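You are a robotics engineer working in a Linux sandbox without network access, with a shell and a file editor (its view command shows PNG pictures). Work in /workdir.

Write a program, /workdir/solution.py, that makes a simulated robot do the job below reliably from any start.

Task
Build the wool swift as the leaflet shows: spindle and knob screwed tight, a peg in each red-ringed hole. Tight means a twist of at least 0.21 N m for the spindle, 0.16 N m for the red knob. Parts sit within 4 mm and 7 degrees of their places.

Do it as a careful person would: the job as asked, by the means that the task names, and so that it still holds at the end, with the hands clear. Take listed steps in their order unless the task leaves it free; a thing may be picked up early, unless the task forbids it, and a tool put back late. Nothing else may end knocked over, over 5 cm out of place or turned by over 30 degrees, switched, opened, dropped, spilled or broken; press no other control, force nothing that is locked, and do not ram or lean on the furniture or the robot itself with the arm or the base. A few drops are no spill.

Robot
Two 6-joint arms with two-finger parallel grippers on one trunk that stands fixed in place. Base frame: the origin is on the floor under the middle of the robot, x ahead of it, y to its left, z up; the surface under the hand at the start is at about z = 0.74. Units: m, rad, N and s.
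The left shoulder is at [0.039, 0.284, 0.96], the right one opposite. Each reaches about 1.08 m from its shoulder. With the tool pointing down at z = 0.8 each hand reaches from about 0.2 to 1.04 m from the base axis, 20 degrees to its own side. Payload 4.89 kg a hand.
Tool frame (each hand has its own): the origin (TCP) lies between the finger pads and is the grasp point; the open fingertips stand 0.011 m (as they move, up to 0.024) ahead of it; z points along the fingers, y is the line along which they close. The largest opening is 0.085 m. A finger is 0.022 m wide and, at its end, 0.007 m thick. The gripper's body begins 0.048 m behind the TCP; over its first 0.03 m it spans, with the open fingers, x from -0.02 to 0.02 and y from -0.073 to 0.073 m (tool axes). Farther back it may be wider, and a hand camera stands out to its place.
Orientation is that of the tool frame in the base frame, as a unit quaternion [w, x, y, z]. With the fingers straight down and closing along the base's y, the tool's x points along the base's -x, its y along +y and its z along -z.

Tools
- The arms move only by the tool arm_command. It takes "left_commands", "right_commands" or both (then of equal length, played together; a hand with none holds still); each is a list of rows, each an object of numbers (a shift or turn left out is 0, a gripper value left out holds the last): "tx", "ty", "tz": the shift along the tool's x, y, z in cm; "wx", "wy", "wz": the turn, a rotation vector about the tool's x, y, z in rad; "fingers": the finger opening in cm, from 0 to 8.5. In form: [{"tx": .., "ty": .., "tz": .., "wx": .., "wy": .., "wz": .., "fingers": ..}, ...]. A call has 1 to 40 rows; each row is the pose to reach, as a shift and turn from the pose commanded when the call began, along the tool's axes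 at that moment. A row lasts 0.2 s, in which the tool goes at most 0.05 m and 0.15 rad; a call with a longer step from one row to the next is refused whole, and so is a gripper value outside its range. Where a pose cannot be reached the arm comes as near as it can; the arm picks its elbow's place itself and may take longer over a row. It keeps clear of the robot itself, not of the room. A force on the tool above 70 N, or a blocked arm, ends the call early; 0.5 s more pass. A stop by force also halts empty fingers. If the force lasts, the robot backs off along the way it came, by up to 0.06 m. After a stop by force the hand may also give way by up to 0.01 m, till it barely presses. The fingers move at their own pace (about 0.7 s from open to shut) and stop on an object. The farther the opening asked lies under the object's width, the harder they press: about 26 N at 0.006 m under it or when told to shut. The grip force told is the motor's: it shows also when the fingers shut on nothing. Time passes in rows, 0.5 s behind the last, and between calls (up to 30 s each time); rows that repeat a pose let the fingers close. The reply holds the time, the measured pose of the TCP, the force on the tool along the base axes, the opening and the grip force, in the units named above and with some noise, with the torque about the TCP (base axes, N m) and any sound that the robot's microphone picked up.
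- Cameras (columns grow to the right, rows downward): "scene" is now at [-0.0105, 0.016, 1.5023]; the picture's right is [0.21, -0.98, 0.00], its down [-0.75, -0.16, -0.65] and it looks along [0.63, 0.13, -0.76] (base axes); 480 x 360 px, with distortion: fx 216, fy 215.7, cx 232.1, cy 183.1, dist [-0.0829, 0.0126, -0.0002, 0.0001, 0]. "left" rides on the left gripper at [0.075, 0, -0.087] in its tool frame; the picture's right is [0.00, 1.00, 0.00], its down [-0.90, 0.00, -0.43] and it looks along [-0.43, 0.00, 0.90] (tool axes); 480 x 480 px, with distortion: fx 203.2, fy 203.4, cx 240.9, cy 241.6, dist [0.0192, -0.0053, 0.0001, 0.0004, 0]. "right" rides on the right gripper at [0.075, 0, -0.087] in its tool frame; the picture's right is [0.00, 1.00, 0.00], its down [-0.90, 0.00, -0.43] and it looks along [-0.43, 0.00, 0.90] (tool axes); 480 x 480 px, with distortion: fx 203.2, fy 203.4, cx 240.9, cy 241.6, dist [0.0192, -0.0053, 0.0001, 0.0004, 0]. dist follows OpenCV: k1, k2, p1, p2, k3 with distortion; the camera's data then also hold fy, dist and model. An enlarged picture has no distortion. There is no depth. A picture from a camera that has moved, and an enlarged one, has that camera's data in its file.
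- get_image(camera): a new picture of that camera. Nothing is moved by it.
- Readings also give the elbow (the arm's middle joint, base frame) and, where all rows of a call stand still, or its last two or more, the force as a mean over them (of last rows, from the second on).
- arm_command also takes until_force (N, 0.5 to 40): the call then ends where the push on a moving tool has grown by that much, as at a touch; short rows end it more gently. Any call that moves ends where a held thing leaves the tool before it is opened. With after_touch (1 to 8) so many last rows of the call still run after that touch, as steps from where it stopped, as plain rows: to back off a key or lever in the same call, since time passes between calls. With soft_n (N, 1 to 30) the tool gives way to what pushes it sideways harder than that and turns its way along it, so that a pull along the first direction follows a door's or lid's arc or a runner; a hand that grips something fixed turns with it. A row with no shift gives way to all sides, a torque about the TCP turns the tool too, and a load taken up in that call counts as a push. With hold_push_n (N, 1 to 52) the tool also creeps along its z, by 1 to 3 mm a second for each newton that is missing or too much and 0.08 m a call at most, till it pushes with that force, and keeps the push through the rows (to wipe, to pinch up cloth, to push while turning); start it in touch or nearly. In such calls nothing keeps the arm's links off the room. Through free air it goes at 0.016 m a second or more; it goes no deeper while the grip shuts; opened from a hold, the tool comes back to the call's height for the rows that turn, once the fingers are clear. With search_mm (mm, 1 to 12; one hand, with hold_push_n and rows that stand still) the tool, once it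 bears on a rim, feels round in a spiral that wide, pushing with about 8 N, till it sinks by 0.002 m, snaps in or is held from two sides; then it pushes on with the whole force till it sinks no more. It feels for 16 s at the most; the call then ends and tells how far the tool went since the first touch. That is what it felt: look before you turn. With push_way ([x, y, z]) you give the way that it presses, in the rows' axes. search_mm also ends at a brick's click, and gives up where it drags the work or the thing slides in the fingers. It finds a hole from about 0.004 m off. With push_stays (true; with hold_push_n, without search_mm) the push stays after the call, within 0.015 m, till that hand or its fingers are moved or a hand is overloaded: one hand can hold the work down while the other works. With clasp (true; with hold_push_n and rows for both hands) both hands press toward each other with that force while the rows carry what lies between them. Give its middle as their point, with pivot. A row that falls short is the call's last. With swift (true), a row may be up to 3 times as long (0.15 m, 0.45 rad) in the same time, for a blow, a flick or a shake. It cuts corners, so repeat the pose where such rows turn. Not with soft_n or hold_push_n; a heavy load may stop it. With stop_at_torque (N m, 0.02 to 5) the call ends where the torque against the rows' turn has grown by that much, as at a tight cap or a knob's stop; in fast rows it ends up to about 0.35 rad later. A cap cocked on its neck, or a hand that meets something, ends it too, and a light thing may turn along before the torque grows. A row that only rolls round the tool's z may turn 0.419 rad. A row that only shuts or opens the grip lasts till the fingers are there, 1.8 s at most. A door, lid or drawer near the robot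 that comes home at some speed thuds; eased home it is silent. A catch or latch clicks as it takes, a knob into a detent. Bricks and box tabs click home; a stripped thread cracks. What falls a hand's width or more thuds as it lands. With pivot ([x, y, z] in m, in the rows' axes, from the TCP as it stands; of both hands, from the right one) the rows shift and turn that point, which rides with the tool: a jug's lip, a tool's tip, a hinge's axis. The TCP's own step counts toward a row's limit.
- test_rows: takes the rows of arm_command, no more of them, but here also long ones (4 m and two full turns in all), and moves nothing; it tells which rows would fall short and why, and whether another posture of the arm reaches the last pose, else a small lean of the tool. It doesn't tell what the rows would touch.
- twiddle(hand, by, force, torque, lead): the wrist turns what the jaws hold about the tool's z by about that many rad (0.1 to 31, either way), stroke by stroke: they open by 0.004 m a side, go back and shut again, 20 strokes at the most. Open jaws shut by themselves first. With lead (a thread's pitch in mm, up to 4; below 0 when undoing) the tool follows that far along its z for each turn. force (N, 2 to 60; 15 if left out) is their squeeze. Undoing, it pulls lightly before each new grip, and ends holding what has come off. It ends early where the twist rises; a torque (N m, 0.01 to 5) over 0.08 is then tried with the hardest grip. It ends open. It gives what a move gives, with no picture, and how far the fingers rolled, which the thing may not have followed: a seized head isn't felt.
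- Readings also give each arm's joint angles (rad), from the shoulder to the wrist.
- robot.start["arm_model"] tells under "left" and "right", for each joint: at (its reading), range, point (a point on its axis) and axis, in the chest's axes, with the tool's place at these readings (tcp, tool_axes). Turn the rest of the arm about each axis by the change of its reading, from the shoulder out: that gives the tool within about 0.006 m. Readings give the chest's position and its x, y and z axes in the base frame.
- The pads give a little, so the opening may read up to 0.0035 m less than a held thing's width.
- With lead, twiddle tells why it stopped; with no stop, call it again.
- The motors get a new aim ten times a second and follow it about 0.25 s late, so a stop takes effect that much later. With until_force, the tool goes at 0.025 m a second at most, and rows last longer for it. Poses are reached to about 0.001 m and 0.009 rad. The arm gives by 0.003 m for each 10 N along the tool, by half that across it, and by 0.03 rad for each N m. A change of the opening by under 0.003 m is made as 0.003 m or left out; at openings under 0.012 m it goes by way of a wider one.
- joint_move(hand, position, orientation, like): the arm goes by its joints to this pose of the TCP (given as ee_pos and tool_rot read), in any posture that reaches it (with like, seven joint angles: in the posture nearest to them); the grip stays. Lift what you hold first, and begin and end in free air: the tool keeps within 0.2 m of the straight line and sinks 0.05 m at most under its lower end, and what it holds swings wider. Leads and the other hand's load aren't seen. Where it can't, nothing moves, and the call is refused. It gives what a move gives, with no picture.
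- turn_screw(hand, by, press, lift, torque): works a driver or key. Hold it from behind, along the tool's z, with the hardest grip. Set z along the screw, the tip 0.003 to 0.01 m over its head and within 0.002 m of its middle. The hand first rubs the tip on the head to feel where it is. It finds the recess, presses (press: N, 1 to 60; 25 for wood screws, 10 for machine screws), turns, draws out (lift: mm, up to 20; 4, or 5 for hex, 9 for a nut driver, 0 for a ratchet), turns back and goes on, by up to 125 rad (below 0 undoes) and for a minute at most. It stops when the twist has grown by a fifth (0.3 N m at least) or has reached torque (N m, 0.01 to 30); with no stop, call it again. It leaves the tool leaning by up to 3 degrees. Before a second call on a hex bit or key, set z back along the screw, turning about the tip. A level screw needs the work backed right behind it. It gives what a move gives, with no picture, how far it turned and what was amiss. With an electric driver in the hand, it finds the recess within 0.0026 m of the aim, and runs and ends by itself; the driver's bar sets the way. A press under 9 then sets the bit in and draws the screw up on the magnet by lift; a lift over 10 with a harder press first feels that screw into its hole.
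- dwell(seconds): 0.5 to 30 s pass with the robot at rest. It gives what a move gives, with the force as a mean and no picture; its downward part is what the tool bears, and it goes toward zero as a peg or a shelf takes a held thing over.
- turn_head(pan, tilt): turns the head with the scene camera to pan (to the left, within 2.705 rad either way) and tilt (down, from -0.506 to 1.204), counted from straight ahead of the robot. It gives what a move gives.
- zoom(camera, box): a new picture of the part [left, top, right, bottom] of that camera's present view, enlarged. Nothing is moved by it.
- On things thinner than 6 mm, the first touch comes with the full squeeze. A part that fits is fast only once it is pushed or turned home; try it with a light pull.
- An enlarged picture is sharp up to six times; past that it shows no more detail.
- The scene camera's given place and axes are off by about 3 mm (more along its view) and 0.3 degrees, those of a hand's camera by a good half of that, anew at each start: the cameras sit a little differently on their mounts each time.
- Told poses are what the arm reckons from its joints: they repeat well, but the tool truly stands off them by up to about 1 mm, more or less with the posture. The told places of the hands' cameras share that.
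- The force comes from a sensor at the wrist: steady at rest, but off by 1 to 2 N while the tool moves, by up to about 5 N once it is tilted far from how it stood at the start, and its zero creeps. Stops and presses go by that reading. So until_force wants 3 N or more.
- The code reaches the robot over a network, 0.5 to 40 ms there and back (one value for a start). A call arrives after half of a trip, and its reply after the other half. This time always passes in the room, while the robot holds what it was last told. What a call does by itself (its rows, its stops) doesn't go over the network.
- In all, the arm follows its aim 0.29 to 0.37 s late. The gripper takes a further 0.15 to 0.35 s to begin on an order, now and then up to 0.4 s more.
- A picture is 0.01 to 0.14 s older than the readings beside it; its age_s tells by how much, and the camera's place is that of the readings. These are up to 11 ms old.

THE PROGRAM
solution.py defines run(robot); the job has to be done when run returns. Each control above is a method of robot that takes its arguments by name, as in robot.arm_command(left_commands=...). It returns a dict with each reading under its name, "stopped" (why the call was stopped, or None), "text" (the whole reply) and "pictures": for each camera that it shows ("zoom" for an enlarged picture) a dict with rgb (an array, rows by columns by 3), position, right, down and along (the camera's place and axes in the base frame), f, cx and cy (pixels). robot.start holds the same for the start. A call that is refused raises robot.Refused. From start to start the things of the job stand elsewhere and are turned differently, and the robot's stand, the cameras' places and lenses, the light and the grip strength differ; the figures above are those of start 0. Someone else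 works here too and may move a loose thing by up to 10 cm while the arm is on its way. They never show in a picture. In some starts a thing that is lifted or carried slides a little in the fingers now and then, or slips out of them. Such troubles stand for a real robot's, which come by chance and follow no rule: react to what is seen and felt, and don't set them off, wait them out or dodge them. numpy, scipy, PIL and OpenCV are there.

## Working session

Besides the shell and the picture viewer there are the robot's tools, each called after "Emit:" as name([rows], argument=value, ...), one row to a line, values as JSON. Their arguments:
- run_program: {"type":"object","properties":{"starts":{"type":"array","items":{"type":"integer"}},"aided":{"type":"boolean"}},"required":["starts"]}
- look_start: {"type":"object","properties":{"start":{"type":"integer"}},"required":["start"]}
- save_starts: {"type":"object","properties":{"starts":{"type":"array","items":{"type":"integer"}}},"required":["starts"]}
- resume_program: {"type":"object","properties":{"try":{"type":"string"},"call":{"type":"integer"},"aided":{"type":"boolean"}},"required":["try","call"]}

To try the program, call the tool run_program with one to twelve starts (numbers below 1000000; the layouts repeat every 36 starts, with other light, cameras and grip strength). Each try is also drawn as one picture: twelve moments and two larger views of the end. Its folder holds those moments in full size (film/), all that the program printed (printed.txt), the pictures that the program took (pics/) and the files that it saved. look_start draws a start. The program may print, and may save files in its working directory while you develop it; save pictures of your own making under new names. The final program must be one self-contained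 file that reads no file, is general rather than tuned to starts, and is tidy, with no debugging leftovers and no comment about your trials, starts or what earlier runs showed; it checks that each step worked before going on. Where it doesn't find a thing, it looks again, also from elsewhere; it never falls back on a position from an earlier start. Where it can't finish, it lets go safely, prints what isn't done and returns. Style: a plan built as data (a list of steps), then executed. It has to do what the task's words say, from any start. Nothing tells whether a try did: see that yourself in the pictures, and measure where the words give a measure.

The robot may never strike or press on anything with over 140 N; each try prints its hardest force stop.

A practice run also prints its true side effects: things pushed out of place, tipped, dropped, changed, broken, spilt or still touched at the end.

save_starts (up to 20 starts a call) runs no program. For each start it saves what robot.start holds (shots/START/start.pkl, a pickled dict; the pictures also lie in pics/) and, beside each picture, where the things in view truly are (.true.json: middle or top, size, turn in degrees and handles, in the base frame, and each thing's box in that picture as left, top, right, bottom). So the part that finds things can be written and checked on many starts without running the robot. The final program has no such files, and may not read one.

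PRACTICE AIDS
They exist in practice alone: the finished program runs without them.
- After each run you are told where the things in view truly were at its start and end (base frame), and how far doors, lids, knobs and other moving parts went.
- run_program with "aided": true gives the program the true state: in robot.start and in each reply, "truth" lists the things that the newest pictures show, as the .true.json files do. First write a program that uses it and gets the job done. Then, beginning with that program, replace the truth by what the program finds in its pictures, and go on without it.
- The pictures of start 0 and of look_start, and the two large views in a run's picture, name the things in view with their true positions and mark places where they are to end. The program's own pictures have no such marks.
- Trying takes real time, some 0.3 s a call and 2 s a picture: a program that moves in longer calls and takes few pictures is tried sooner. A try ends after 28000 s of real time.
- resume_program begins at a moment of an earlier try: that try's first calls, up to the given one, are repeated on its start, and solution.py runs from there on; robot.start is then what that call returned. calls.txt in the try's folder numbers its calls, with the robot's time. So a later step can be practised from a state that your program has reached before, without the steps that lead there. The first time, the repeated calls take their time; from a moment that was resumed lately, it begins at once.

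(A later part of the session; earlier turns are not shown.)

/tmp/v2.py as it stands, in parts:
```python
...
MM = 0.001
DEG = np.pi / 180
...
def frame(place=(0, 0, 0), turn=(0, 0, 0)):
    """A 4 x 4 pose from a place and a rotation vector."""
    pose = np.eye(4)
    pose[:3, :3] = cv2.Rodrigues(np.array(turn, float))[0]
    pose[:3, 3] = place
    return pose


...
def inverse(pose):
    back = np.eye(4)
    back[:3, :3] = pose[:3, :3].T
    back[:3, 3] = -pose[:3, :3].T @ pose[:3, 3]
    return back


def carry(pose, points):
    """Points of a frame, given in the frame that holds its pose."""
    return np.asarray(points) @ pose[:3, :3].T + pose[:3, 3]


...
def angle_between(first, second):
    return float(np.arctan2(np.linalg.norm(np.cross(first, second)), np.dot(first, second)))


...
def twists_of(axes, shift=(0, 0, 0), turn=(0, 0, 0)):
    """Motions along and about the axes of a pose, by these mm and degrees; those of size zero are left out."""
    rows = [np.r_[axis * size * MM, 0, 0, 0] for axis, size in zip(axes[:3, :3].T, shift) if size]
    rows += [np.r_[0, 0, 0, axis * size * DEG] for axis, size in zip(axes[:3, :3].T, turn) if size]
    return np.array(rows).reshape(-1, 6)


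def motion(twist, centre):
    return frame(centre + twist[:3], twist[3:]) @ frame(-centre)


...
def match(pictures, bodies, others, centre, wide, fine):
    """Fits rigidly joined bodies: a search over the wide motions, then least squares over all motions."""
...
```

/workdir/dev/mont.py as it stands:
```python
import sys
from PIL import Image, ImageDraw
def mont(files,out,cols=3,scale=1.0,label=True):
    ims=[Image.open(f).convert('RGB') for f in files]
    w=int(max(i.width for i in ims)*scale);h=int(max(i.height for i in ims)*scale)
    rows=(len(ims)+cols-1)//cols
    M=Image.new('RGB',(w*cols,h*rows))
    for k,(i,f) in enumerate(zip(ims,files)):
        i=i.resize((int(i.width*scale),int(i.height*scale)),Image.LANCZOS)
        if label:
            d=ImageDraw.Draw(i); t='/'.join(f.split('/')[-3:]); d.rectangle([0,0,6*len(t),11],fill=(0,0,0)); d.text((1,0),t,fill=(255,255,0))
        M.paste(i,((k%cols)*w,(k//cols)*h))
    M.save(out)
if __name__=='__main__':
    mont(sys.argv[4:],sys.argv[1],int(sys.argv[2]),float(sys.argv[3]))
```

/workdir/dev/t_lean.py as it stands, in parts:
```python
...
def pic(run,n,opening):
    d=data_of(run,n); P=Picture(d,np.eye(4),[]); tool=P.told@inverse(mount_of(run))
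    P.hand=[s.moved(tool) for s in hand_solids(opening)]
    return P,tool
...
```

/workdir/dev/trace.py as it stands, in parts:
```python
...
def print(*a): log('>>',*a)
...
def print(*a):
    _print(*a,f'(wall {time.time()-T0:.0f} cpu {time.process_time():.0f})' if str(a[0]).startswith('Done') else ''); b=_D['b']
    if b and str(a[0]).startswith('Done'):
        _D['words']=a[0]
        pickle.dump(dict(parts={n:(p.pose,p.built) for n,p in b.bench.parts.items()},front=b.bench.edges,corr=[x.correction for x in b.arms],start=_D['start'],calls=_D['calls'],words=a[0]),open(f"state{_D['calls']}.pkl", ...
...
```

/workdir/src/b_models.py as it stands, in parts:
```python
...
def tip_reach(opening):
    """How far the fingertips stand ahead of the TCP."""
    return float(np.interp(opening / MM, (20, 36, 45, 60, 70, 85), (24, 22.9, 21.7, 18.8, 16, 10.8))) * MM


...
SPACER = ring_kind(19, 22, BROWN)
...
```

View /tmp/m.png

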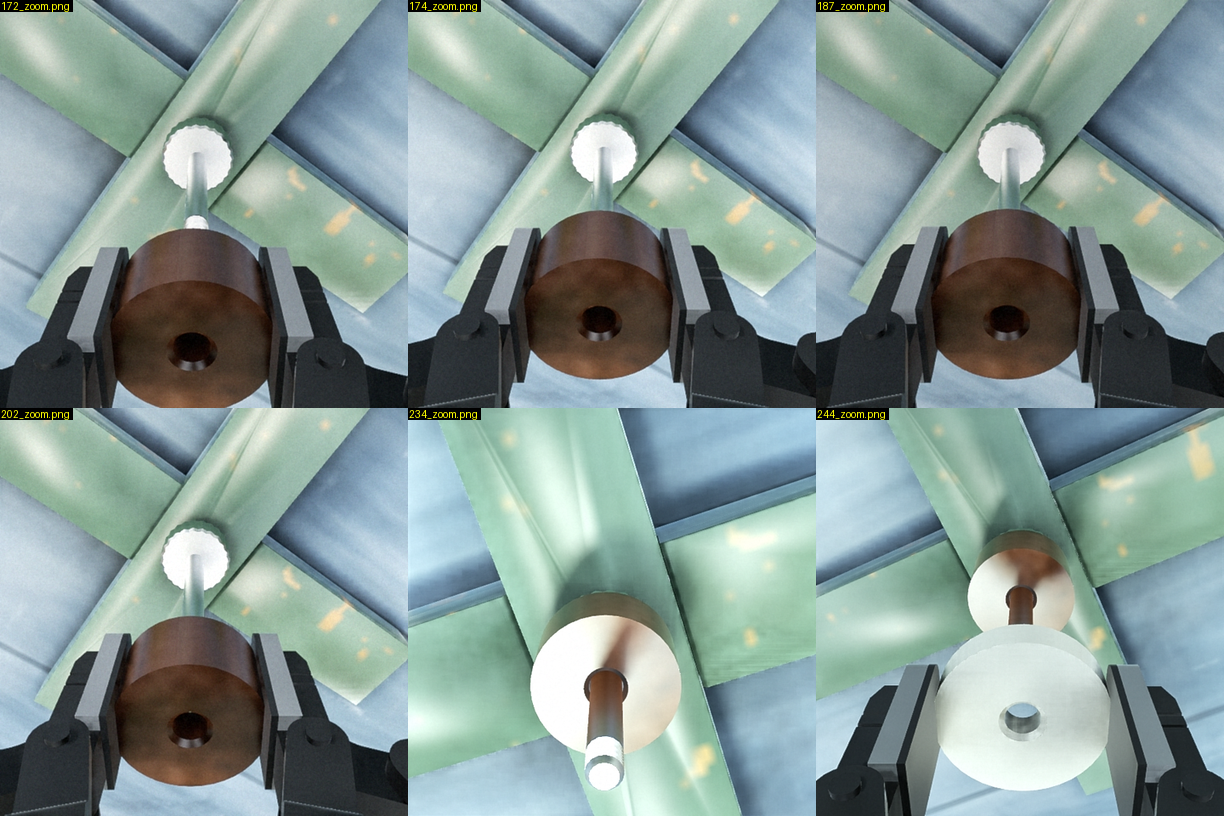

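```bash
cd /workdir && head -22 dev/t_lean.py | cut -c1-200; grep -n "^SPACER" -A2 src/b_models.py; cat > dev/t_117.py <<'EOF'
exec(open('/workdir/dev/t_lean.py').read().split("if __name__")[0])
run='060_start117'
for n in (168,172,174,187,202):
    P,tool=pic(run,n,0.036 if n>168 else 0.052)
    print(n,'tool',tool[:3,3],'lean',angle_between(tool[:3,2],-Z)/DEG)
    if n==168: continue
    for dz in range(-4,30,3):
        pose=frame(carry(tool,Z*dz*MM),Z*0.3)
        f=match([P],[(SPACER.shape,pose)],[],carry(tool,Z*15*MM),twists_of(tool,(2,2,1.5),(0,1.5,0)),twists_of(tool,(0,0,0.3),(0.3,0,0.3)))
        q=inverse(tool)@f.motion@pose
        if f.support>0.5: print('   ',dz,f'{f.support:.2f}',np.round(q[:3,3]*1000,1),round(angle_between((f.motion@pose)[:3,2],Z)/DEG,1))
print(tip_reach(0.036))
EOF
python3 dev/t_117.py
```

```text
exec(open('/workdir/dev/off.py').read())
def mount_of(run):
    d=json.load(open(glob.glob(f'/workdir/runs/{run}/pics/000_left.json')[0]))
    M=np.eye(4); M[:3,3]=(0.075,0,-0.087); M[:3,:3]=np.array([[0,1,0],[-0.9,0,-0.43],[-0.43,0,0.9]]).T
    u,_,v=np.linalg.svd(M[:3,:3]); M[:3,:3]=u@v
    a=json.load(open(f'/workdir/runs/{run}/pics/000_left.json'))
    T=frame(a['position']); T[:3,:3]=np.stack([a['right'],a['down'],a['along']],-1)
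    M[:3,:3]=DOWN[:3,:3].T@T[:3,:3]
    return M
def pic(run,n,opening):
    d=data_of(run,n); P=Picture(d,np.eye(4),[]); tool=P.told@inverse(mount_of(run))
    P.hand=[s.moved(tool) for s in hand_solids(opening)]
    return P,tool
if __name__=='__main__':
  ims=[]
  for n in (369,386,424,462,464,503):
    P,tool=pic('044_start22',n,0.0175)
    load=frame(carry(tool,Z*9*MM)-Z*76*MM)
    pads=carry(tool,Z*15*MM)
    print(n,'tool z',tool[:3,2])
    for shift,turn in (((2,2,0),(0,1.5,0)),((8,3,8),(0,12,0)),((2,2,0),(12,12,0)),((4,2,4),(12,12,0))):
        t=time.time()
234:SPACER = ring_kind(19, 22, BROWN)
235-BEARING = ring_kind(21, 9, WHITE)
236-COLLAR = ring_kind(13, 9, BRASS)
168 tool [ 0.6578 -0.2074  0.7889] lean 0.23331276476940382
172 tool [0.5022 0.1267 0.8897] lean 0.14237186971362764
    -4 0.68 [ 3.7 -1.9 -2.7] 2.5
    -1 0.79 [ 0.9 -2.2  2.5] 0.9
    2 0.88 [-0.7 -2.5  5.2] 0.2
    5 0.88 [-0.8 -2.5  5.3] 0.1
    8 0.88 [-0.8 -2.5  5.4] 0.1
    11 0.67 [-2.3 -1.1  8.6] 1.5
    20 0.55 [ 1.4 -2.4 22.8] 1.0
174 tool [0.5017 0.127  0.88  ] lean 0.6404717088891703
    -4 0.64 [ 3.9 -1.6 -2.8] 2.6
    -1 0.60 [ 1.5 -2.3  1.2] 2.0
    2 0.91 [-0.7 -2.5  5.3] 0.4
    5 0.91 [-0.8 -2.6  5.4] 0.5
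    8 0.91 [-0.8 -2.6  5.4] 0.5
    11 0.58 [-2.6 -1.3  9.3] 2.3
    20 0.59 [ 1.7 -2.3 20.8] 3.3
    23 0.57 [ 1.1 -2.4 23.2] 1.8
    26 0.56 [ 0.8 -2.4 23.6] 1.9
187 tool [0.5015 0.1269 0.8797] lean 0.35726358974043637
    -4 0.64 [ 3.8 -2.  -3. ] 2.8
    -1 0.68 [ 1.2 -2.3  1.8] 1.3
    2 0.97 [-0.5 -2.4  5.1] 0.2
    5 0.91 [-0.7 -2.5  5.3] 0.2
    8 0.91 [-0.8 -2.5  5.4] 0.2
    11 0.59 [-2.7 -1.3  8.6] 1.5
    20 0.54 [ 2.1 -2.5 19.8] 3.4
    23 0.54 [ 0.2 -2.3 24.6] 1.6
    26 0.55 [-0.  -2.2 25.2] 1.4
202 tool [0.5014 0.1269 0.8801] lean 0.643355950001548
    -4 0.64 [ 3.4 -1.9 -2.2] 2.3
    -1 0.53 [ 2.3 -2.4 -0.4] 2.1
    2 1.00 [-0.5 -2.3  5. ] 0.3
    5 0.91 [-0.6 -2.4  5.2] 0.2
    8 0.90 [-0.8 -2.5  5.4] 0.3
    11 0.62 [-2.6 -1.3  9. ] 1.9
    20 0.63 [ 2.4 -2.5 19.2] 3.5
    23 0.52 [ 1.2 -2.3 23.7] 0.3
    26 0.50 [-0.7 -2.4 25.9] 2.2
0.0229
```

Emit:
run_program(starts=[124,125,126,128,129,132,134,135,136,137,139,140])

```text
start 124: the program ran to its end; ended at 1465 s after 504 calls; force stops 0; side effects: none; picture: runs/061_start124/film.png
truly, at the start (base frame, m): lower foot middle [0.85, 0.0, 0.753], turned -85.0 degrees; upper foot middle [0.516, 0.034, 0.753], turned 6.0 degrees; wooden spacer middle [0.714, -0.315, 0.775], turned -79.0 degrees; bearing ring middle [0.673, -0.26, 0.768], turned -79.0 degrees; dark arm middle [0.687, 0.354, 0.749], turned 11.0 degrees; pale arm middle [0.727, 0.52, 0.749], turned -2.0 degrees; brass collar middle [0.636, -0.33, 0.768], turned -79.0 degrees; peg middle [0.88, -0.221, 0.798], turned -79.0 degrees; peg middle [0.891, -0.28, 0.798], turned -79.0 degrees; peg middle [0.826, -0.231, 0.798], turned -79.0 degrees; peg middle [0.837, -0.29, 0.798], turned -79.0 degrees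; spindle middle [0.927, -0.099, 0.753], turned -127.0 degrees; red knob middle [0.779, -0.306, 0.776], turned -79.0 degrees; parts board middle [0.753, -0.276, 0.752], turned -79.0 degrees
truly, at the end (base frame, m): lower foot middle [0.541, 0.126, 0.753], turned 178.0 degrees; upper foot middle [0.541, 0.126, 0.753], turned -92.0 degrees; wooden spacer middle [0.541, 0.127, 0.791], turned -84.0 degrees; bearing ring middle [0.541, 0.126, 0.806], turned -78.0 degrees; dark arm middle [0.541, 0.126, 0.82], turned 43.0 degrees; pale arm middle [0.541, 0.126, 0.82], turned -47.0 degrees; brass collar middle [0.541, 0.127, 0.833], turned -48.0 degrees; peg middle [0.644, 0.018, 0.863], turned -62.0 degrees; peg middle [0.438, 0.235, 0.863], turned -47.0 degrees; peg middle [0.431, 0.024, 0.863], turned -64.0 degrees; peg middle [0.651, 0.229, 0.863], turned -45.0 degrees; spindle middle [0.541, 0.126, 0.798], turned 130.0 degrees; red knob middle [0.541, 0.126, 0.852], turned -86.0 degrees; lavender basket middle [0.67, -0.845, 0.775], turned -90.0 degrees
Done: find the parts.
Done: lay the lower foot, notch up.
Done: check the cameras.
Done: lay the upper foot across it.
Done: stand the spindle in the feet.
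Done: screw the spindle tight.
Done: slide on the wooden spacer.
Done: slide on the bearing ring.
Trouble: the left arm was stopped on its way: stopped in row 7 (left hand): the held thing left the tool; the commanded pose is now the measured one.
Looking for the dark arm.
Trouble: the lower foot is not where it was.
Trouble: the left arm was stopped on its way: stopped in row 12 (left hand): the held thing left the tool; the commanded pose is now the measured one.
Looking for the dark arm.
Trouble: the lower foot is not where it was.
Trouble: the left arm was stopped on its way: stopped in row 7 (left hand): the held thing left the tool; the commanded pose is now the measured one.
Looking for the dark arm.
Trouble: the lower foot is not where it was.
Done: slide on the dark arm, notch up.
Trouble: the left arm was stopped on its way: stopped in row 7 (left hand): the held thing left the tool; the commanded pose is now the measured one.
Looking for the pale arm.
Done: lay the pale arm across it.
Done: slide on the brass collar.
Done: set the red knob on the spindle.
Done: keep the arms off the feet's ends.
Done: screw the knob tight.
Done: set the arms between the feet.
Done: put in peg 1.
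Done: put in peg 2.
Done: put in peg 3.
Done: put in peg 4.
Done: check the arms' angle.
Done: move the hands clear.

start 125: the program ran to its end; ended at 1175 s after 412 calls; force stops 0; side effects: none; picture: runs/061_start125/film.png
truly, at the start (base frame, m): lower foot middle [0.92, 0.222, 0.753], turned 3.0 degrees; upper foot middle [0.562, 0.197, 0.753], turned -116.0 degrees; wooden spacer middle [0.594, -0.138, 0.775], turned -85.0 degrees; bearing ring middle [0.559, -0.079, 0.768], turned -85.0 degrees; dark arm middle [0.666, 0.419, 0.749], turned 0.0 degrees; pale arm middle [0.734, 0.618, 0.749], turned -6.0 degrees; brass collar middle [0.514, -0.144, 0.768], turned -85.0 degrees; peg middle [0.768, -0.061, 0.798], turned -85.0 degrees; peg middle [0.773, -0.121, 0.798], turned -85.0 degrees; peg middle [0.713, -0.066, 0.798], turned -85.0 degrees; peg middle [0.718, -0.126, 0.798], turned -85.0 degrees; spindle middle [0.629, -0.3, 0.753], turned 24.0 degrees; red knob middle [0.659, -0.136, 0.776], turned -85.0 degrees; parts board middle [0.636, -0.102, 0.752], turned -85.0 degrees; leaflet middle [0.943, -0.137, 0.873], turned -93.0 degrees
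truly, at the end (base frame, m): lower foot middle [0.465, 0.187, 0.753], turned -106.0 degrees; upper foot middle [0.465, 0.187, 0.753], turned 164.0 degrees; wooden spacer middle [0.465, 0.187, 0.791], turned -69.0 degrees; bearing ring middle [0.465, 0.188, 0.806], turned -80.0 degrees; dark arm middle [0.465, 0.188, 0.82], turned -61.0 degrees; pale arm middle [0.465, 0.188, 0.82], turned 29.0 degrees; brass collar middle [0.465, 0.187, 0.833], turned -57.0 degrees; peg middle [0.334, 0.115, 0.863], turned -114.0 degrees; peg middle [0.596, 0.26, 0.863], turned -45.0 degrees; peg middle [0.392, 0.319, 0.863], turned -61.0 degrees; peg middle [0.538, 0.057, 0.863], turned -46.0 degrees; red knob middle [0.465, 0.187, 0.852], turned -84.0 degrees; lavender basket middle [0.67, -0.745, 0.775], turned -90.0 degrees; sieve plate middle [0.61, -0.83, 0.752], turned -90.0 degrees
Done: find the parts.
Done: lay the lower foot, notch up.
Done: check the cameras.
Done: lay the upper foot across it.
Done: stand the spindle in the feet.
Done: screw the spindle tight.
Done: slide on the wooden spacer.
Done: slide on the bearing ring.
Done: slide on the dark arm, notch up.
Trouble: the left arm was stopped on its way: stopped in row 13 (left hand): the held thing left the tool; the commanded pose is now the measured one.
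Looking for the pale arm.
Done: lay the pale arm across it.
Done: slide on the brass collar.
Done: set the red knob on the spindle.
Done: keep the arms off the feet's ends.
Done: screw the knob tight.
Done: set the arms between the feet.
Done: put in peg 1.
Done: put in peg 2.
Done: put in peg 3.
Done: put in peg 4.
Done: check the arms' angle.
Done: move the hands clear.

start 126: the program ran to its end; ended at 1128 s after 370 calls; force stops 0; side effects: none; picture: runs/061_start126/film.png
truly, at the start (base frame, m): lower foot middle [0.784, 0.024, 0.753], turned -94.0 degrees; upper foot middle [0.49, 0.1, 0.753], turned 58.0 degrees; wooden spacer middle [0.588, -0.312, 0.775], turned -98.0 degrees; bearing ring middle [0.567, -0.247, 0.768], turned -98.0 degrees; dark arm middle [0.726, 0.304, 0.749], turned 0.0 degrees; pale arm middle [0.611, 0.499, 0.749], turned -25.0 degrees; brass collar middle [0.508, -0.301, 0.768], turned -98.0 degrees; peg middle [0.775, -0.277, 0.798], turned -98.0 degrees; peg middle [0.766, -0.336, 0.798], turned -98.0 degrees; peg middle [0.72, -0.269, 0.798], turned -98.0 degrees; peg middle [0.712, -0.328, 0.798], turned -98.0 degrees; spindle middle [0.665, -0.073, 0.753], turned 3.0 degrees; red knob middle [0.652, -0.325, 0.776], turned -98.0 degrees; parts board middle [0.637, -0.287, 0.752], turned -98.0 degrees
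truly, at the end (base frame, m): lower foot middle [0.577, 0.072, 0.753], turned -122.0 degrees; upper foot middle [0.577, 0.072, 0.753], turned 148.0 degrees; wooden spacer middle [0.577, 0.073, 0.791], turned -69.0 degrees; bearing ring middle [0.577, 0.072, 0.806], turned -84.0 degrees; dark arm middle [0.577, 0.072, 0.82], turned -77.0 degrees; pale arm middle [0.577, 0.072, 0.82], turned 13.0 degrees; brass collar middle [0.577, 0.072, 0.833], turned -60.0 degrees; peg middle [0.723, 0.106, 0.863], turned -77.0 degrees; peg middle [0.431, 0.038, 0.863], turned -63.0 degrees; peg middle [0.611, -0.074, 0.863], turned -92.0 degrees; peg middle [0.543, 0.218, 0.863], turned -62.0 degrees; spindle middle [0.577, 0.072, 0.798], turned -134.0 degrees; red knob middle [0.577, 0.072, 0.852], turned -70.0 degrees; lavender basket middle [0.62, -0.895, 0.775], turned -90.0 degrees
Done: find the parts.
Trouble: the lower foot is not seen where it was expected.
Looking for the lower foot.
Done: lay the lower foot, notch up.
Done: check the cameras.
Done: lay the upper foot across it.
Done: stand the spindle in the feet.
Done: screw the spindle tight.
Done: slide on the wooden spacer.
Done: slide on the bearing ring.
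Done: slide on the dark arm, notch up.
Trouble: the left arm was stopped on its way: stopped in row 7 (left hand): the held thing left the tool; the commanded pose is now the measured one.
Looking for the pale arm.
Done: lay the pale arm across it.
Done: slide on the brass collar.
Done: set the red knob on the spindle.
Done: keep the arms off the feet's ends.
Done: screw the knob tight.
Done: set the arms between the feet.
Done: put in peg 1.
Done: put in peg 2.
Done: put in peg 3.
Done: put in peg 4.
Done: check the arms' angle.
Done: move the hands clear.

start 128: the program ran to its end; ended at 1074 s after 325 calls; force stops 0; side effects: none; picture: runs/061_start128/film.png
truly, at the start (base frame, m): lower foot middle [0.609, 0.365, 0.753], turned -117.0 degrees; upper foot middle [0.481, 0.072, 0.753], turned 29.0 degrees; wooden spacer middle [0.627, -0.18, 0.775], turned -92.0 degrees; bearing ring middle [0.599, -0.116, 0.768], turned -92.0 degrees; dark arm middle [0.832, 0.302, 0.749], turned -90.0 degrees; pale arm middle [0.685, 0.634, 0.749], turned 7.0 degrees; brass collar middle [0.547, -0.176, 0.768], turned -92.0 degrees; peg middle [0.809, -0.125, 0.798], turned -92.0 degrees; peg middle [0.807, -0.185, 0.798], turned -92.0 degrees; peg middle [0.754, -0.123, 0.798], turned -92.0 degrees; peg middle [0.752, -0.183, 0.798], turned -92.0 degrees; spindle middle [0.711, 0.122, 0.753], turned 174.0 degrees; red knob middle [0.691, -0.185, 0.776], turned -92.0 degrees; parts board middle [0.673, -0.149, 0.752], turned -92.0 degrees; leaflet middle [0.993, -0.052, 0.873], turned -84.0 degrees
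truly, at the end (base frame, m): lower foot middle [0.463, 0.17, 0.753], turned -150.0 degrees; upper foot middle [0.464, 0.17, 0.753], turned -60.0 degrees; wooden spacer middle [0.463, 0.169, 0.791], turned -71.0 degrees; bearing ring middle [0.463, 0.169, 0.806], turned -83.0 degrees; dark arm middle [0.464, 0.17, 0.82], turned 74.0 degrees; pale arm middle [0.463, 0.17, 0.82], turned -16.0 degrees; brass collar middle [0.463, 0.17, 0.833], turned -44.0 degrees; peg middle [0.608, 0.129, 0.863], turned -76.0 degrees; peg middle [0.319, 0.211, 0.863], turned -46.0 degrees; peg middle [0.422, 0.026, 0.863], turned -77.0 degrees; peg middle [0.506, 0.314, 0.863], turned -47.0 degrees; spindle middle [0.463, 0.17, 0.798], turned -146.0 degrees; red knob middle [0.463, 0.17, 0.852], turned -73.0 degrees; lavender basket middle [0.62, -0.745, 0.775], turned -90.0 degrees; sieve plate middle [0.56, -0.83, 0.752], turned -90.0 degrees; onion dome middle [0.715, -0.745, 0.775], turned -90.0 degrees
Done: find the parts.
Done: lay the lower foot, notch up.
Done: check the cameras.
Done: lay the upper foot across it.
Done: stand the spindle in the feet.
Done: screw the spindle tight.
Done: slide on the wooden spacer.
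Done: slide on the bearing ring.
Done: slide on the dark arm, notch up.
Done: lay the pale arm across it.
Done: slide on the brass collar.
Done: set the red knob on the spindle.
Done: keep the arms off the feet's ends.
Done: screw the knob tight.
Done: set the arms between the feet.
Done: put in peg 1.
Done: put in peg 2.
Done: put in peg 3.
Done: put in peg 4.
Done: check the arms' angle.
Done: move the hands clear.

start 129: the program ran to its end; ended at 440 s after 226 calls; force stops 0; side effects: none; picture: runs/061_start129/film.png
truly, at the start (base frame, m): lower foot middle [0.826, 0.21, 0.753], turned 161.0 degrees; upper foot middle [0.782, 0.0, 0.753], turned 8.0 degrees; wooden spacer middle [0.751, -0.192, 0.775], turned -109.0 degrees; bearing ring middle [0.742, -0.124, 0.768], turned -109.0 degrees; dark arm middle [0.868, 0.469, 0.749], turned 147.0 degrees; pale arm middle [0.691, 0.645, 0.749], turned 175.0 degrees; brass collar middle [0.675, -0.167, 0.768], turned -109.0 degrees; peg middle [0.941, -0.191, 0.798], turned -109.0 degrees; peg middle [0.922, -0.248, 0.798], turned -109.0 degrees; peg middle [0.889, -0.174, 0.798], turned -109.0 degrees; peg middle [0.87, -0.23, 0.798], turned -109.0 degrees; spindle middle [0.612, 0.19, 0.752], turned 61.0 degrees; red knob middle [0.811, -0.216, 0.776], turned -109.0 degrees; parts board middle [0.804, -0.176, 0.752], turned -109.0 degrees
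truly, at the end (base frame, m): lower foot middle [0.826, 0.21, 0.753], turned 161.0 degrees; upper foot middle [0.782, 0.0, 0.753], turned 8.0 degrees; wooden spacer middle [0.751, -0.192, 0.775], turned -109.0 degrees; bearing ring middle [0.742, -0.124, 0.768], turned -109.0 degrees; dark arm middle [0.868, 0.469, 0.749], turned 147.0 degrees; pale arm middle [0.691, 0.645, 0.749], turned 175.0 degrees; brass collar middle [0.675, -0.167, 0.768], turned -109.0 degrees; peg middle [0.941, -0.191, 0.798], turned -109.0 degrees; peg middle [0.922, -0.248, 0.798], turned -109.0 degrees; peg middle [0.889, -0.174, 0.798], turned -109.0 degrees; peg middle [0.87, -0.23, 0.798], turned -109.0 degrees; spindle middle [0.612, 0.19, 0.752], turned 61.0 degrees; red knob middle [0.811, -0.216, 0.776], turned -109.0 degrees
Trouble: not found: upper foot, pale arm.
Trouble: not found: pale arm.
Trouble: not found: pale arm.
Trouble: not found: pale arm.
Trouble: not found: pale arm.
Trouble: not found: pale arm.
Trouble: not found: pale arm.
Not done: find the parts; lay the lower foot, notch up; check the cameras; lay the upper foot across it; stand the spindle in the feet; screw the spindle tight; slide on the wooden spacer; slide on the bearing ring; slide on the dark arm, notch up; lay the pale arm across it; slide on the brass collar; set the red knob on the spindle; keep the arms off the feet's ends; screw the knob tight; set the arms between the feet; put in peg 1; put in peg 2; put in peg 3; put in peg 4; check the arms' angle; move the hands clear.

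start 132: the program ran to its end; ended at 1052 s after 332 calls; force stops 0; side effects: none; picture: runs/061_start132/film.png
truly, at the start (base frame, m): lower foot middle [0.814, 0.308, 0.753], turned -102.0 degrees; upper foot middle [0.604, 0.143, 0.753], turned 38.0 degrees; wooden spacer middle [0.623, -0.195, 0.775], turned -97.0 degrees; bearing ring middle [0.601, -0.13, 0.768], turned -97.0 degrees; dark arm middle [0.738, 0.534, 0.749], turned 0.0 degrees; pale arm middle [0.703, 0.61, 0.749], turned 7.0 degrees; brass collar middle [0.543, -0.185, 0.768], turned -97.0 degrees; peg middle [0.809, -0.156, 0.798], turned -97.0 degrees; peg middle [0.801, -0.216, 0.798], turned -97.0 degrees; peg middle [0.755, -0.149, 0.798], turned -97.0 degrees; peg middle [0.747, -0.209, 0.798], turned -97.0 degrees; spindle middle [0.834, 0.036, 0.753], turned 97.0 degrees; red knob middle [0.687, -0.206, 0.776], turned -97.0 degrees; parts board middle [0.671, -0.169, 0.752], turned -97.0 degrees
truly, at the end (base frame, m): lower foot middle [0.463, 0.153, 0.753], turned -136.0 degrees; upper foot middle [0.462, 0.153, 0.753], turned -46.0 degrees; wooden spacer middle [0.463, 0.152, 0.791], turned -86.0 degrees; bearing ring middle [0.463, 0.152, 0.806], turned -97.0 degrees; dark arm middle [0.463, 0.153, 0.82], turned -91.0 degrees; pale arm middle [0.462, 0.153, 0.82], turned 0.0 degrees; brass collar middle [0.462, 0.153, 0.833], turned -60.0 degrees; peg middle [0.612, 0.151, 0.863], turned -75.0 degrees; peg middle [0.312, 0.154, 0.863], turned -61.0 degrees; peg middle [0.461, 0.003, 0.863], turned -77.0 degrees; peg middle [0.464, 0.303, 0.863], turned -46.0 degrees; spindle middle [0.463, 0.153, 0.798], turned 146.0 degrees; red knob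 middle [0.463, 0.153, 0.852], turned -87.0 degrees; lavender basket middle [0.62, -0.745, 0.775], turned -90.0 degrees; sieve plate middle [0.56, -0.83, 0.752], turned -90.0 degrees; onion dome middle [0.715, -0.745, 0.775], turned -90.0 degrees
Done: find the parts.
Done: lay the lower foot, notch up.
Done: check the cameras.
Done: lay the upper foot across it.
Done: stand the spindle in the feet.
Done: screw the spindle tight.
Done: slide on the wooden spacer.
Done: slide on the bearing ring.
Done: slide on the dark arm, notch up.
Done: lay the pale arm across it.
Done: slide on the brass collar.
Done: set the red knob on the spindle.
Done: keep the arms off the feet's ends.
Done: screw the knob tight.
Done: set the arms between the feet.
Done: put in peg 1.
Done: put in peg 2.
Done: put in peg 3.
Done: put in peg 4.
Done: check the arms' angle.
Done: move the hands clear.

start 134: the program ran to its end; ended at 1129 s after 338 calls; force stops 0; side effects: none; picture: runs/061_start134/film.png
truly, at the start (base frame, m): lower foot middle [0.822, 0.385, 0.753], turned 12.0 degrees; upper foot middle [0.752, 0.198, 0.753], turned -161.0 degrees; wooden spacer middle [0.751, -0.12, 0.775], turned -92.0 degrees; bearing ring middle [0.723, -0.057, 0.768], turned -92.0 degrees; dark arm middle [0.811, 0.549, 0.749], turned 3.0 degrees; pale arm middle [0.814, 0.678, 0.749], turned 13.0 degrees; brass collar middle [0.671, -0.118, 0.768], turned -92.0 degrees; peg middle [0.932, -0.063, 0.798], turned -92.0 degrees; peg middle [0.931, -0.123, 0.798], turned -92.0 degrees; peg middle [0.877, -0.062, 0.798], turned -92.0 degrees; peg middle [0.876, -0.122, 0.798], turned -92.0 degrees; spindle middle [1.01, 0.256, 0.753], turned -148.0 degrees;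 red knob middle [0.816, -0.125, 0.776], turned -92.0 degrees; parts board middle [0.797, -0.09, 0.752], turned -92.0 degrees
truly, at the end (base frame, m): lower foot middle [0.511, 0.111, 0.753], turned -46.0 degrees; upper foot middle [0.511, 0.111, 0.753], turned -136.0 degrees; wooden spacer middle [0.511, 0.111, 0.791], turned -109.0 degrees; bearing ring middle [0.512, 0.112, 0.806], turned -95.0 degrees; dark arm middle [0.512, 0.111, 0.82], turned 0.0 degrees; pale arm middle [0.512, 0.111, 0.82], turned -91.0 degrees; brass collar middle [0.512, 0.111, 0.833], turned -61.0 degrees; peg middle [0.509, -0.039, 0.863], turned -75.0 degrees; peg middle [0.514, 0.26, 0.864], turned -61.0 degrees; peg middle [0.362, 0.112, 0.863], turned -60.0 degrees; peg middle [0.662, 0.11, 0.863], turned -60.0 degrees; spindle middle [0.511, 0.111, 0.798], turned 122.0 degrees; red knob middle [0.511, 0.111, 0.852], turned -101.0 degrees; sieve plate middle [0.66, -0.78, 0.752], turned -90.0 degrees; lavender basket middle [0.72, -0.695, 0.775], turned -90.0 degrees
Done: find the parts.
Done: lay the lower foot, notch up.
Done: check the cameras.
Done: lay the upper foot across it.
Done: stand the spindle in the feet.
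Done: screw the spindle tight.
Done: slide on the wooden spacer.
Done: slide on the bearing ring.
Done: slide on the dark arm, notch up.
Done: lay the pale arm across it.
Done: slide on the brass collar.
Done: set the red knob on the spindle.
Done: keep the arms off the feet's ends.
Done: screw the knob tight.
Done: set the arms between the feet.
Done: put in peg 1.
Done: put in peg 2.
Done: put in peg 3.
Done: put in peg 4.
Done: check the arms' angle.
Done: move the hands clear.

start 135: the program ran to its end; ended at 1170 s after 361 calls; force stops 0; side effects: none; picture: runs/061_start135/film.png
truly, at the start (base frame, m): lower foot middle [0.948, 0.263, 0.753], turned -35.0 degrees; upper foot middle [0.933, 0.015, 0.753], turned -96.0 degrees; wooden spacer middle [0.775, -0.267, 0.775], turned -89.0 degrees; bearing ring middle [0.744, -0.206, 0.768], turned -89.0 degrees; dark arm middle [0.648, 0.222, 0.749], turned 125.0 degrees; pale arm middle [0.731, 0.554, 0.749], turned -29.0 degrees; brass collar middle [0.695, -0.269, 0.768], turned -89.0 degrees; peg middle [0.954, -0.201, 0.798], turned -89.0 degrees; peg middle [0.955, -0.261, 0.798], turned -89.0 degrees; peg middle [0.899, -0.202, 0.798], turned -89.0 degrees; peg middle [0.9, -0.262, 0.798], turned -89.0 degrees; spindle middle [0.695, -0.359, 0.753], turned 57.0 degrees; red knob middle [0.84, -0.269, 0.776], turned -89.0 degrees; parts board middle [0.819, -0.234, 0.752], turned -89.0 degrees
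truly, at the end (base frame, m): lower foot middle [0.534, 0.048, 0.753], turned 179.0 degrees; upper foot middle [0.534, 0.048, 0.753], turned -90.0 degrees; dark arm middle [0.535, 0.048, 0.82], turned -136.0 degrees; pale arm middle [0.535, 0.048, 0.82], turned -46.0 degrees; brass collar middle [0.535, 0.048, 0.833], turned -61.0 degrees; peg middle [0.639, -0.06, 0.863], turned -76.0 degrees; peg middle [0.43, 0.156, 0.864], turned -61.0 degrees; peg middle [0.426, -0.055, 0.863], turned -75.0 degrees; peg middle [0.643, 0.152, 0.863], turned -61.0 degrees; red knob middle [0.534, 0.048, 0.852], turned -118.0 degrees
Done: find the parts.
Done: lay the lower foot, notch up.
Done: check the cameras.
Done: lay the upper foot across it.
Done: stand the spindle in the feet.
Done: screw the spindle tight.
Done: slide on the wooden spacer.
Done: slide on the bearing ring.
Done: slide on the dark arm, notch up.
Trouble: the left arm was stopped on its way: stopped in row 6 (left hand): the held thing left the tool; the commanded pose is now the measured one.
Looking for the pale arm.
Done: lay the pale arm across it.
Done: slide on the brass collar.
Done: set the red knob on the spindle.
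Done: keep the arms off the feet's ends.
Done: screw the knob tight.
Done: set the arms between the feet.
Done: put in peg 1.
Done: put in peg 2.
Done: put in peg 3.
Done: put in peg 4.
Done: check the arms' angle.
Done: move the hands clear.

start 136: the program ran to its end; ended at 1113 s after 367 calls; force stops 0; side effects: none; picture: runs/061_start136/film.png
truly, at the start (base frame, m): lower foot middle [0.691, 0.291, 0.753], turned -171.0 degrees; upper foot middle [0.871, 0.088, 0.753], turned -124.0 degrees; wooden spacer middle [0.718, -0.232, 0.775], turned -97.0 degrees; bearing ring middle [0.696, -0.167, 0.768], turned -97.0 degrees; dark arm middle [0.821, 0.389, 0.749], turned 6.0 degrees; pale arm middle [0.886, 0.581, 0.749], turned 18.0 degrees; brass collar middle [0.638, -0.222, 0.768], turned -97.0 degrees; peg middle [0.904, -0.194, 0.798], turned -97.0 degrees; peg middle [0.897, -0.253, 0.798], turned -97.0 degrees; peg middle [0.85, -0.187, 0.798], turned -97.0 degrees; peg middle [0.842, -0.246, 0.798], turned -97.0 degrees; spindle middle [0.665, 0.047, 0.753], turned -68.0 degrees; red knob middle [0.782, -0.244, 0.776], turned -97.0 degrees; parts board middle [0.767, -0.206, 0.752], turned -97.0 degrees
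truly, at the end (base frame, m): lower foot middle [0.546, 0.07, 0.753], turned -136.0 degrees; upper foot middle [0.546, 0.07, 0.753], turned -45.0 degrees; wooden spacer middle [0.546, 0.07, 0.791], turned -116.0 degrees; bearing ring middle [0.546, 0.07, 0.806], turned -93.0 degrees; dark arm middle [0.546, 0.07, 0.82], turned -91.0 degrees; pale arm middle [0.546, 0.07, 0.82], turned -1.0 degrees; brass collar middle [0.546, 0.07, 0.833], turned -60.0 degrees; peg middle [0.696, 0.067, 0.863], turned -92.0 degrees; peg middle [0.396, 0.073, 0.863], turned -76.0 degrees; peg middle [0.543, -0.08, 0.863], turned -90.0 degrees; peg middle [0.549, 0.22, 0.863], turned -61.0 degrees; spindle middle [0.546, 0.07, 0.798], turned 122.0 degrees; red knob middle [0.546, 0.07, 0.852], turned -118.0 degrees
Done: find the parts.
Done: lay the lower foot, notch up.
Done: check the cameras.
Done: lay the upper foot across it.
Done: stand the spindle in the feet.
Done: screw the spindle tight.
Done: slide on the wooden spacer.
Done: slide on the bearing ring.
Done: slide on the dark arm, notch up.
Done: lay the pale arm across it.
Done: slide on the brass collar.
Done: set the red knob on the spindle.
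Done: keep the arms off the feet's ends.
Done: screw the knob tight.
Done: set the arms between the feet.
Done: put in peg 1.
Done: put in peg 2.
Done: put in peg 3.
Done: put in peg 4.
Done: check the arms' angle.
Done: move the hands clear.

start 137: the program ran to its end; ended at 1183 s after 370 calls; force stops 0; side effects: none; picture: runs/061_start137/film.png
truly, at the start (base frame, m): lower foot middle [0.518, 0.225, 0.753], turned -159.0 degrees; upper foot middle [0.613, 0.077, 0.753], turned -163.0 degrees; wooden spacer middle [0.682, -0.194, 0.775], turned -85.0 degrees; bearing ring middle [0.647, -0.135, 0.768], turned -85.0 degrees; dark arm middle [0.79, 0.4, 0.749], turned 178.0 degrees; pale arm middle [0.738, 0.656, 0.749], turned 57.0 degrees; brass collar middle [0.603, -0.201, 0.768], turned -85.0 degrees; peg middle [0.856, -0.117, 0.798], turned -85.0 degrees; peg middle [0.861, -0.177, 0.798], turned -85.0 degrees; peg middle [0.802, -0.122, 0.798], turned -85.0 degrees; peg middle [0.807, -0.182, 0.798], turned -85.0 degrees; spindle middle [0.491, -0.185, 0.753], turned 43.0 degrees; red knob middle [0.747, -0.192, 0.776], turned -85.0 degrees; parts board middle [0.724, -0.159, 0.752], turned -85.0 degrees
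truly, at the end (base frame, m): lower foot middle [0.502, 0.147, 0.753], turned -165.0 degrees; upper foot middle [0.502, 0.147, 0.753], turned 105.0 degrees; wooden spacer middle [0.502, 0.147, 0.791], turned -102.0 degrees; bearing ring middle [0.502, 0.147, 0.806], turned -96.0 degrees; dark arm middle [0.501, 0.147, 0.82], turned -120.0 degrees; pale arm middle [0.502, 0.147, 0.82], turned -30.0 degrees; brass collar middle [0.502, 0.147, 0.833], turned -48.0 degrees; peg middle [0.632, 0.073, 0.863], turned -77.0 degrees; peg middle [0.371, 0.222, 0.863], turned -45.0 degrees; peg middle [0.426, 0.018, 0.863], turned -60.0 degrees; peg middle [0.577, 0.277, 0.863], turned -45.0 degrees; spindle middle [0.502, 0.147, 0.798], turned 174.0 degrees; red knob middle [0.502, 0.147, 0.852], turned -105.0 degrees; lavender basket middle [0.62, -0.745, 0.775], turned -90.0 degrees; sieve plate middle [0.56, -0.83, 0.752], turned -90.0 degrees; onion dome middle [0.715, -0.745, 0.775], turned -90.0 degrees
Done: find the parts.
Trouble: the left arm was stopped on its way: stopped in row 7 (left hand): the held thing left the tool; the commanded pose is now the measured one.
Looking for the lower foot.
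Done: lay the lower foot, notch up.
Done: check the cameras.
Done: lay the upper foot across it.
Done: stand the spindle in the feet.
Done: screw the spindle tight.
Done: slide on the wooden spacer.
Done: slide on the bearing ring.
Done: slide on the dark arm, notch up.
Done: lay the pale arm across it.
Done: slide on the brass collar.
Done: set the red knob on the spindle.
Done: keep the arms off the feet's ends.
Done: screw the knob tight.
Done: set the arms between the feet.
Done: put in peg 1.
Done: put in peg 2.
Done: put in peg 3.
Done: put in peg 4.
Done: check the arms' angle.
Done: move the hands clear.

start 139: the program ran to its end; ended at 1140 s after 375 calls; force stops 0; side effects: none; picture: runs/061_start139/film.png
truly, at the start (base frame, m): lower foot middle [0.839, 0.238, 0.753], turned -152.0 degrees; upper foot middle [0.821, 0.067, 0.753], turned 9.0 degrees; wooden spacer middle [0.737, -0.138, 0.775], turned -82.0 degrees; bearing ring middle [0.699, -0.081, 0.768], turned -82.0 degrees; dark arm middle [0.765, 0.386, 0.749], turned 176.0 degrees; pale arm middle [0.873, 0.652, 0.749], turned -135.0 degrees; brass collar middle [0.658, -0.149, 0.768], turned -82.0 degrees; peg middle [0.907, -0.052, 0.798], turned -82.0 degrees; peg middle [0.915, -0.111, 0.798], turned -82.0 degrees; peg middle [0.853, -0.059, 0.798], turned -82.0 degrees; peg middle [0.861, -0.119, 0.798], turned -82.0 degrees; spindle middle [0.85, -0.261, 0.753], turned 27.0 degrees; red knob middle [0.802, -0.132, 0.776], turned -82.0 degrees; parts board middle [0.778, -0.1, 0.752], turned -82.0 degrees
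truly, at the end (base frame, m): lower foot middle [0.543, 0.113, 0.753], turned -136.0 degrees; upper foot middle [0.543, 0.113, 0.753], turned -45.0 degrees; wooden spacer middle [0.544, 0.113, 0.791], turned -98.0 degrees; bearing ring middle [0.543, 0.114, 0.806], turned -117.0 degrees; dark arm middle [0.543, 0.113, 0.82], turned 89.0 degrees; pale arm middle [0.543, 0.113, 0.82], turned -1.0 degrees; brass collar middle [0.543, 0.113, 0.833], turned -44.0 degrees; peg middle [0.693, 0.112, 0.863], turned -75.0 degrees; peg middle [0.393, 0.115, 0.863], turned -45.0 degrees; peg middle [0.541, -0.037, 0.863], turned -91.0 degrees; peg middle [0.545, 0.263, 0.863], turned -31.0 degrees; spindle middle [0.543, 0.113, 0.798], turned -144.0 degrees; red knob middle [0.543, 0.113, 0.852], turned -156.0 degrees
Done: find the parts.
Done: lay the lower foot, notch up.
Done: check the cameras.
Done: lay the upper foot across it.
Done: stand the spindle in the feet.
Done: screw the spindle tight.
Done: slide on the wooden spacer.
Done: slide on the bearing ring.
Done: slide on the dark arm, notch up.
Done: lay the pale arm across it.
Done: slide on the brass collar.
Done: set the red knob on the spindle.
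Done: keep the arms off the feet's ends.
Done: screw the knob tight.
Done: set the arms between the feet.
Done: put in peg 1.
Done: put in peg 2.
Done: put in peg 3.
Done: put in peg 4.
Done: check the arms' angle.
Done: move the hands clear.

start 140: the program ran to its end; ended at 1122 s after 348 calls; force stops 0; side effects: none; picture: runs/061_start140/film.png
truly, at the start (base frame, m): lower foot middle [0.793, 0.294, 0.753], turned 177.0 degrees; upper foot middle [0.866, 0.039, 0.753], turned 0.0 degrees; wooden spacer middle [0.741, -0.112, 0.775], turned -88.0 degrees; bearing ring middle [0.709, -0.052, 0.768], turned -88.0 degrees; dark arm middle [0.867, 0.491, 0.749], turned -6.0 degrees; pale arm middle [0.885, 0.606, 0.749], turned 6.0 degrees; brass collar middle [0.661, -0.116, 0.768], turned -88.0 degrees; peg middle [0.919, -0.044, 0.798], turned -88.0 degrees; peg middle [0.921, -0.104, 0.798], turned -88.0 degrees; peg middle [0.864, -0.046, 0.798], turned -88.0 degrees; peg middle [0.866, -0.106, 0.798], turned -88.0 degrees; spindle middle [0.912, 0.125, 0.753], turned -135.0 degrees; red knob middle [0.806, -0.113, 0.776], turned -88.0 degrees; parts board middle [0.785, -0.079, 0.752], turned -88.0 degrees
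truly, at the end (base frame, m): lower foot middle [0.546, 0.149, 0.753], turned -136.0 degrees; upper foot middle [0.546, 0.149, 0.753], turned 134.0 degrees; wooden spacer middle [0.546, 0.149, 0.791], turned -83.0 degrees; bearing ring middle [0.546, 0.149, 0.806], turned -99.0 degrees; dark arm middle [0.546, 0.149, 0.82], turned -92.0 degrees; pale arm middle [0.546, 0.149, 0.82], turned 179.0 degrees; brass collar middle [0.546, 0.149, 0.833], turned -73.0 degrees; peg middle [0.396, 0.152, 0.863], turned -62.0 degrees; peg middle [0.696, 0.145, 0.863], turned -61.0 degrees; peg middle [0.55, 0.299, 0.863], turned -62.0 degrees; peg middle [0.542, -0.001, 0.863], turned -61.0 degrees; spindle middle [0.546, 0.149, 0.798], turned 114.0 degrees; red knob middle [0.546, 0.149, 0.852], turned -56.0 degrees
Done: find the parts.
Done: lay the lower foot, notch up.
Done: check the cameras.
Done: lay the upper foot across it.
Done: stand the spindle in the feet.
Done: screw the spindle tight.
Done: slide on the wooden spacer.
Done: slide on the bearing ring.
Done: slide on the dark arm, notch up.
Done: lay the pale arm across it.
Done: slide on the brass collar.
Done: set the red knob on the spindle.
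Done: keep the arms off the feet's ends.
Done: screw the knob tight.
Done: set the arms between the feet.
Done: put in peg 1.
Done: put in peg 2.
Done: put in peg 3.
Done: put in peg 4.
Done: check the arms' angle.
Done: move the hands clear.
```

```bash
cd /workdir; cd runs/061_start129/pics && python3 /workdir/dev/mont.py /tmp/m.png 4 0.62 $(ls *_zoom.png | head -8)
```

```text
(no output)
```

View /tmp/m.png

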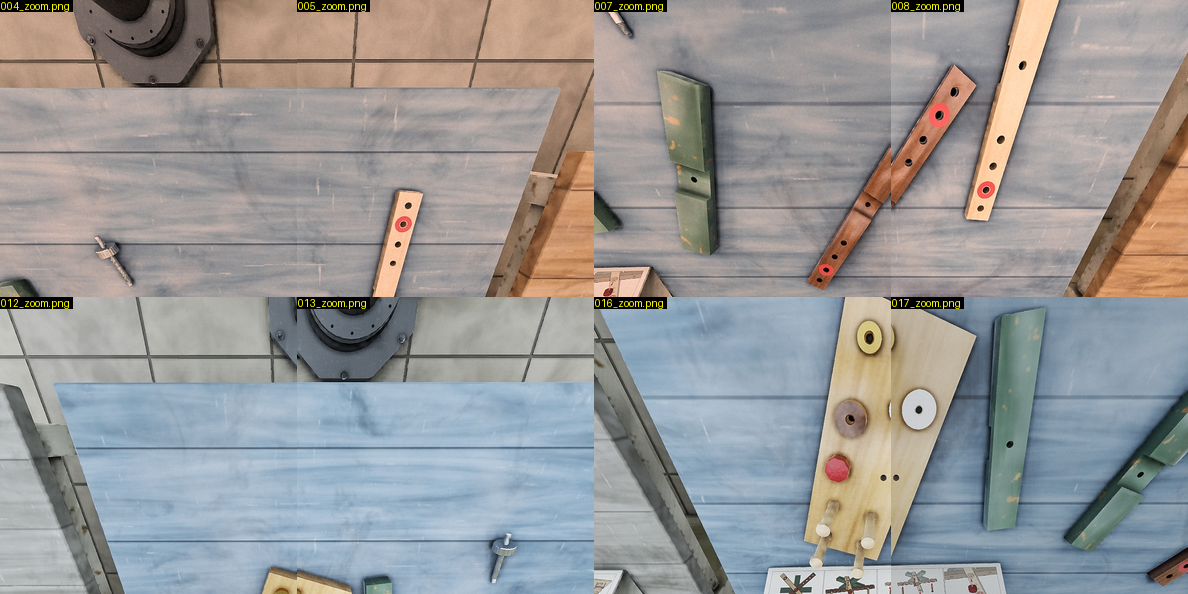

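Emit:
save_starts(starts=[129,124,1000,1001,1002,1003,1004,1005,1006,1007,1008,1009,1010,1011,1012,1013,1014,1015,1016,1017])

```text
shots/129: start.pkl, pics/000_scene.true.json, pics/000_right.true.json, pics/000_left.true.json
shots/124: start.pkl, pics/000_scene.true.json, pics/000_right.true.json, pics/000_left.true.json
shots/1000: start.pkl, pics/000_scene.true.json, pics/000_right.true.json, pics/000_left.true.json
shots/1001: start.pkl, pics/000_scene.true.json, pics/000_right.true.json, pics/000_left.true.json
shots/1002: start.pkl, pics/000_scene.true.json, pics/000_right.true.json, pics/000_left.true.json
shots/1003: start.pkl, pics/000_scene.true.json, pics/000_right.true.json, pics/000_left.true.json
shots/1004: start.pkl, pics/000_scene.true.json, pics/000_right.true.json, pics/000_left.true.json
shots/1005: start.pkl, pics/000_scene.true.json, pics/000_right.true.json, pics/000_left.true.json
shots/1006: start.pkl, pics/000_scene.true.json, pics/000_right.true.json, pics/000_left.true.json
shots/1007: start.pkl, pics/000_scene.true.json, pics/000_right.true.json, pics/000_left.true.json
shots/1008: start.pkl, pics/000_scene.true.json, pics/000_right.true.json, pics/000_left.true.json
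shots/1009: start.pkl, pics/000_scene.true.json, pics/000_right.true.json, pics/000_left.true.json
shots/1010: start.pkl, pics/000_scene.true.json, pics/000_right.true.json, pics/000_left.true.json
shots/1011: start.pkl, pics/000_scene.true.json, pics/000_right.true.json, pics/000_left.true.json
shots/1012: start.pkl, pics/000_scene.true.json, pics/000_right.true.json, pics/000_left.true.json
shots/1013: start.pkl, pics/000_scene.true.json, pics/000_right.true.json, pics/000_left.true.json
shots/1014: start.pkl, pics/000_scene.true.json, pics/000_right.true.json, pics/000_left.true.json
shots/1015: start.pkl, pics/000_scene.true.json, pics/000_right.true.json, pics/000_left.true.json
shots/1016: start.pkl, pics/000_scene.true.json, pics/000_right.true.json, pics/000_left.true.json
shots/1017: start.pkl, pics/000_scene.true.json, pics/000_right.true.json, pics/000_left.true.json
```

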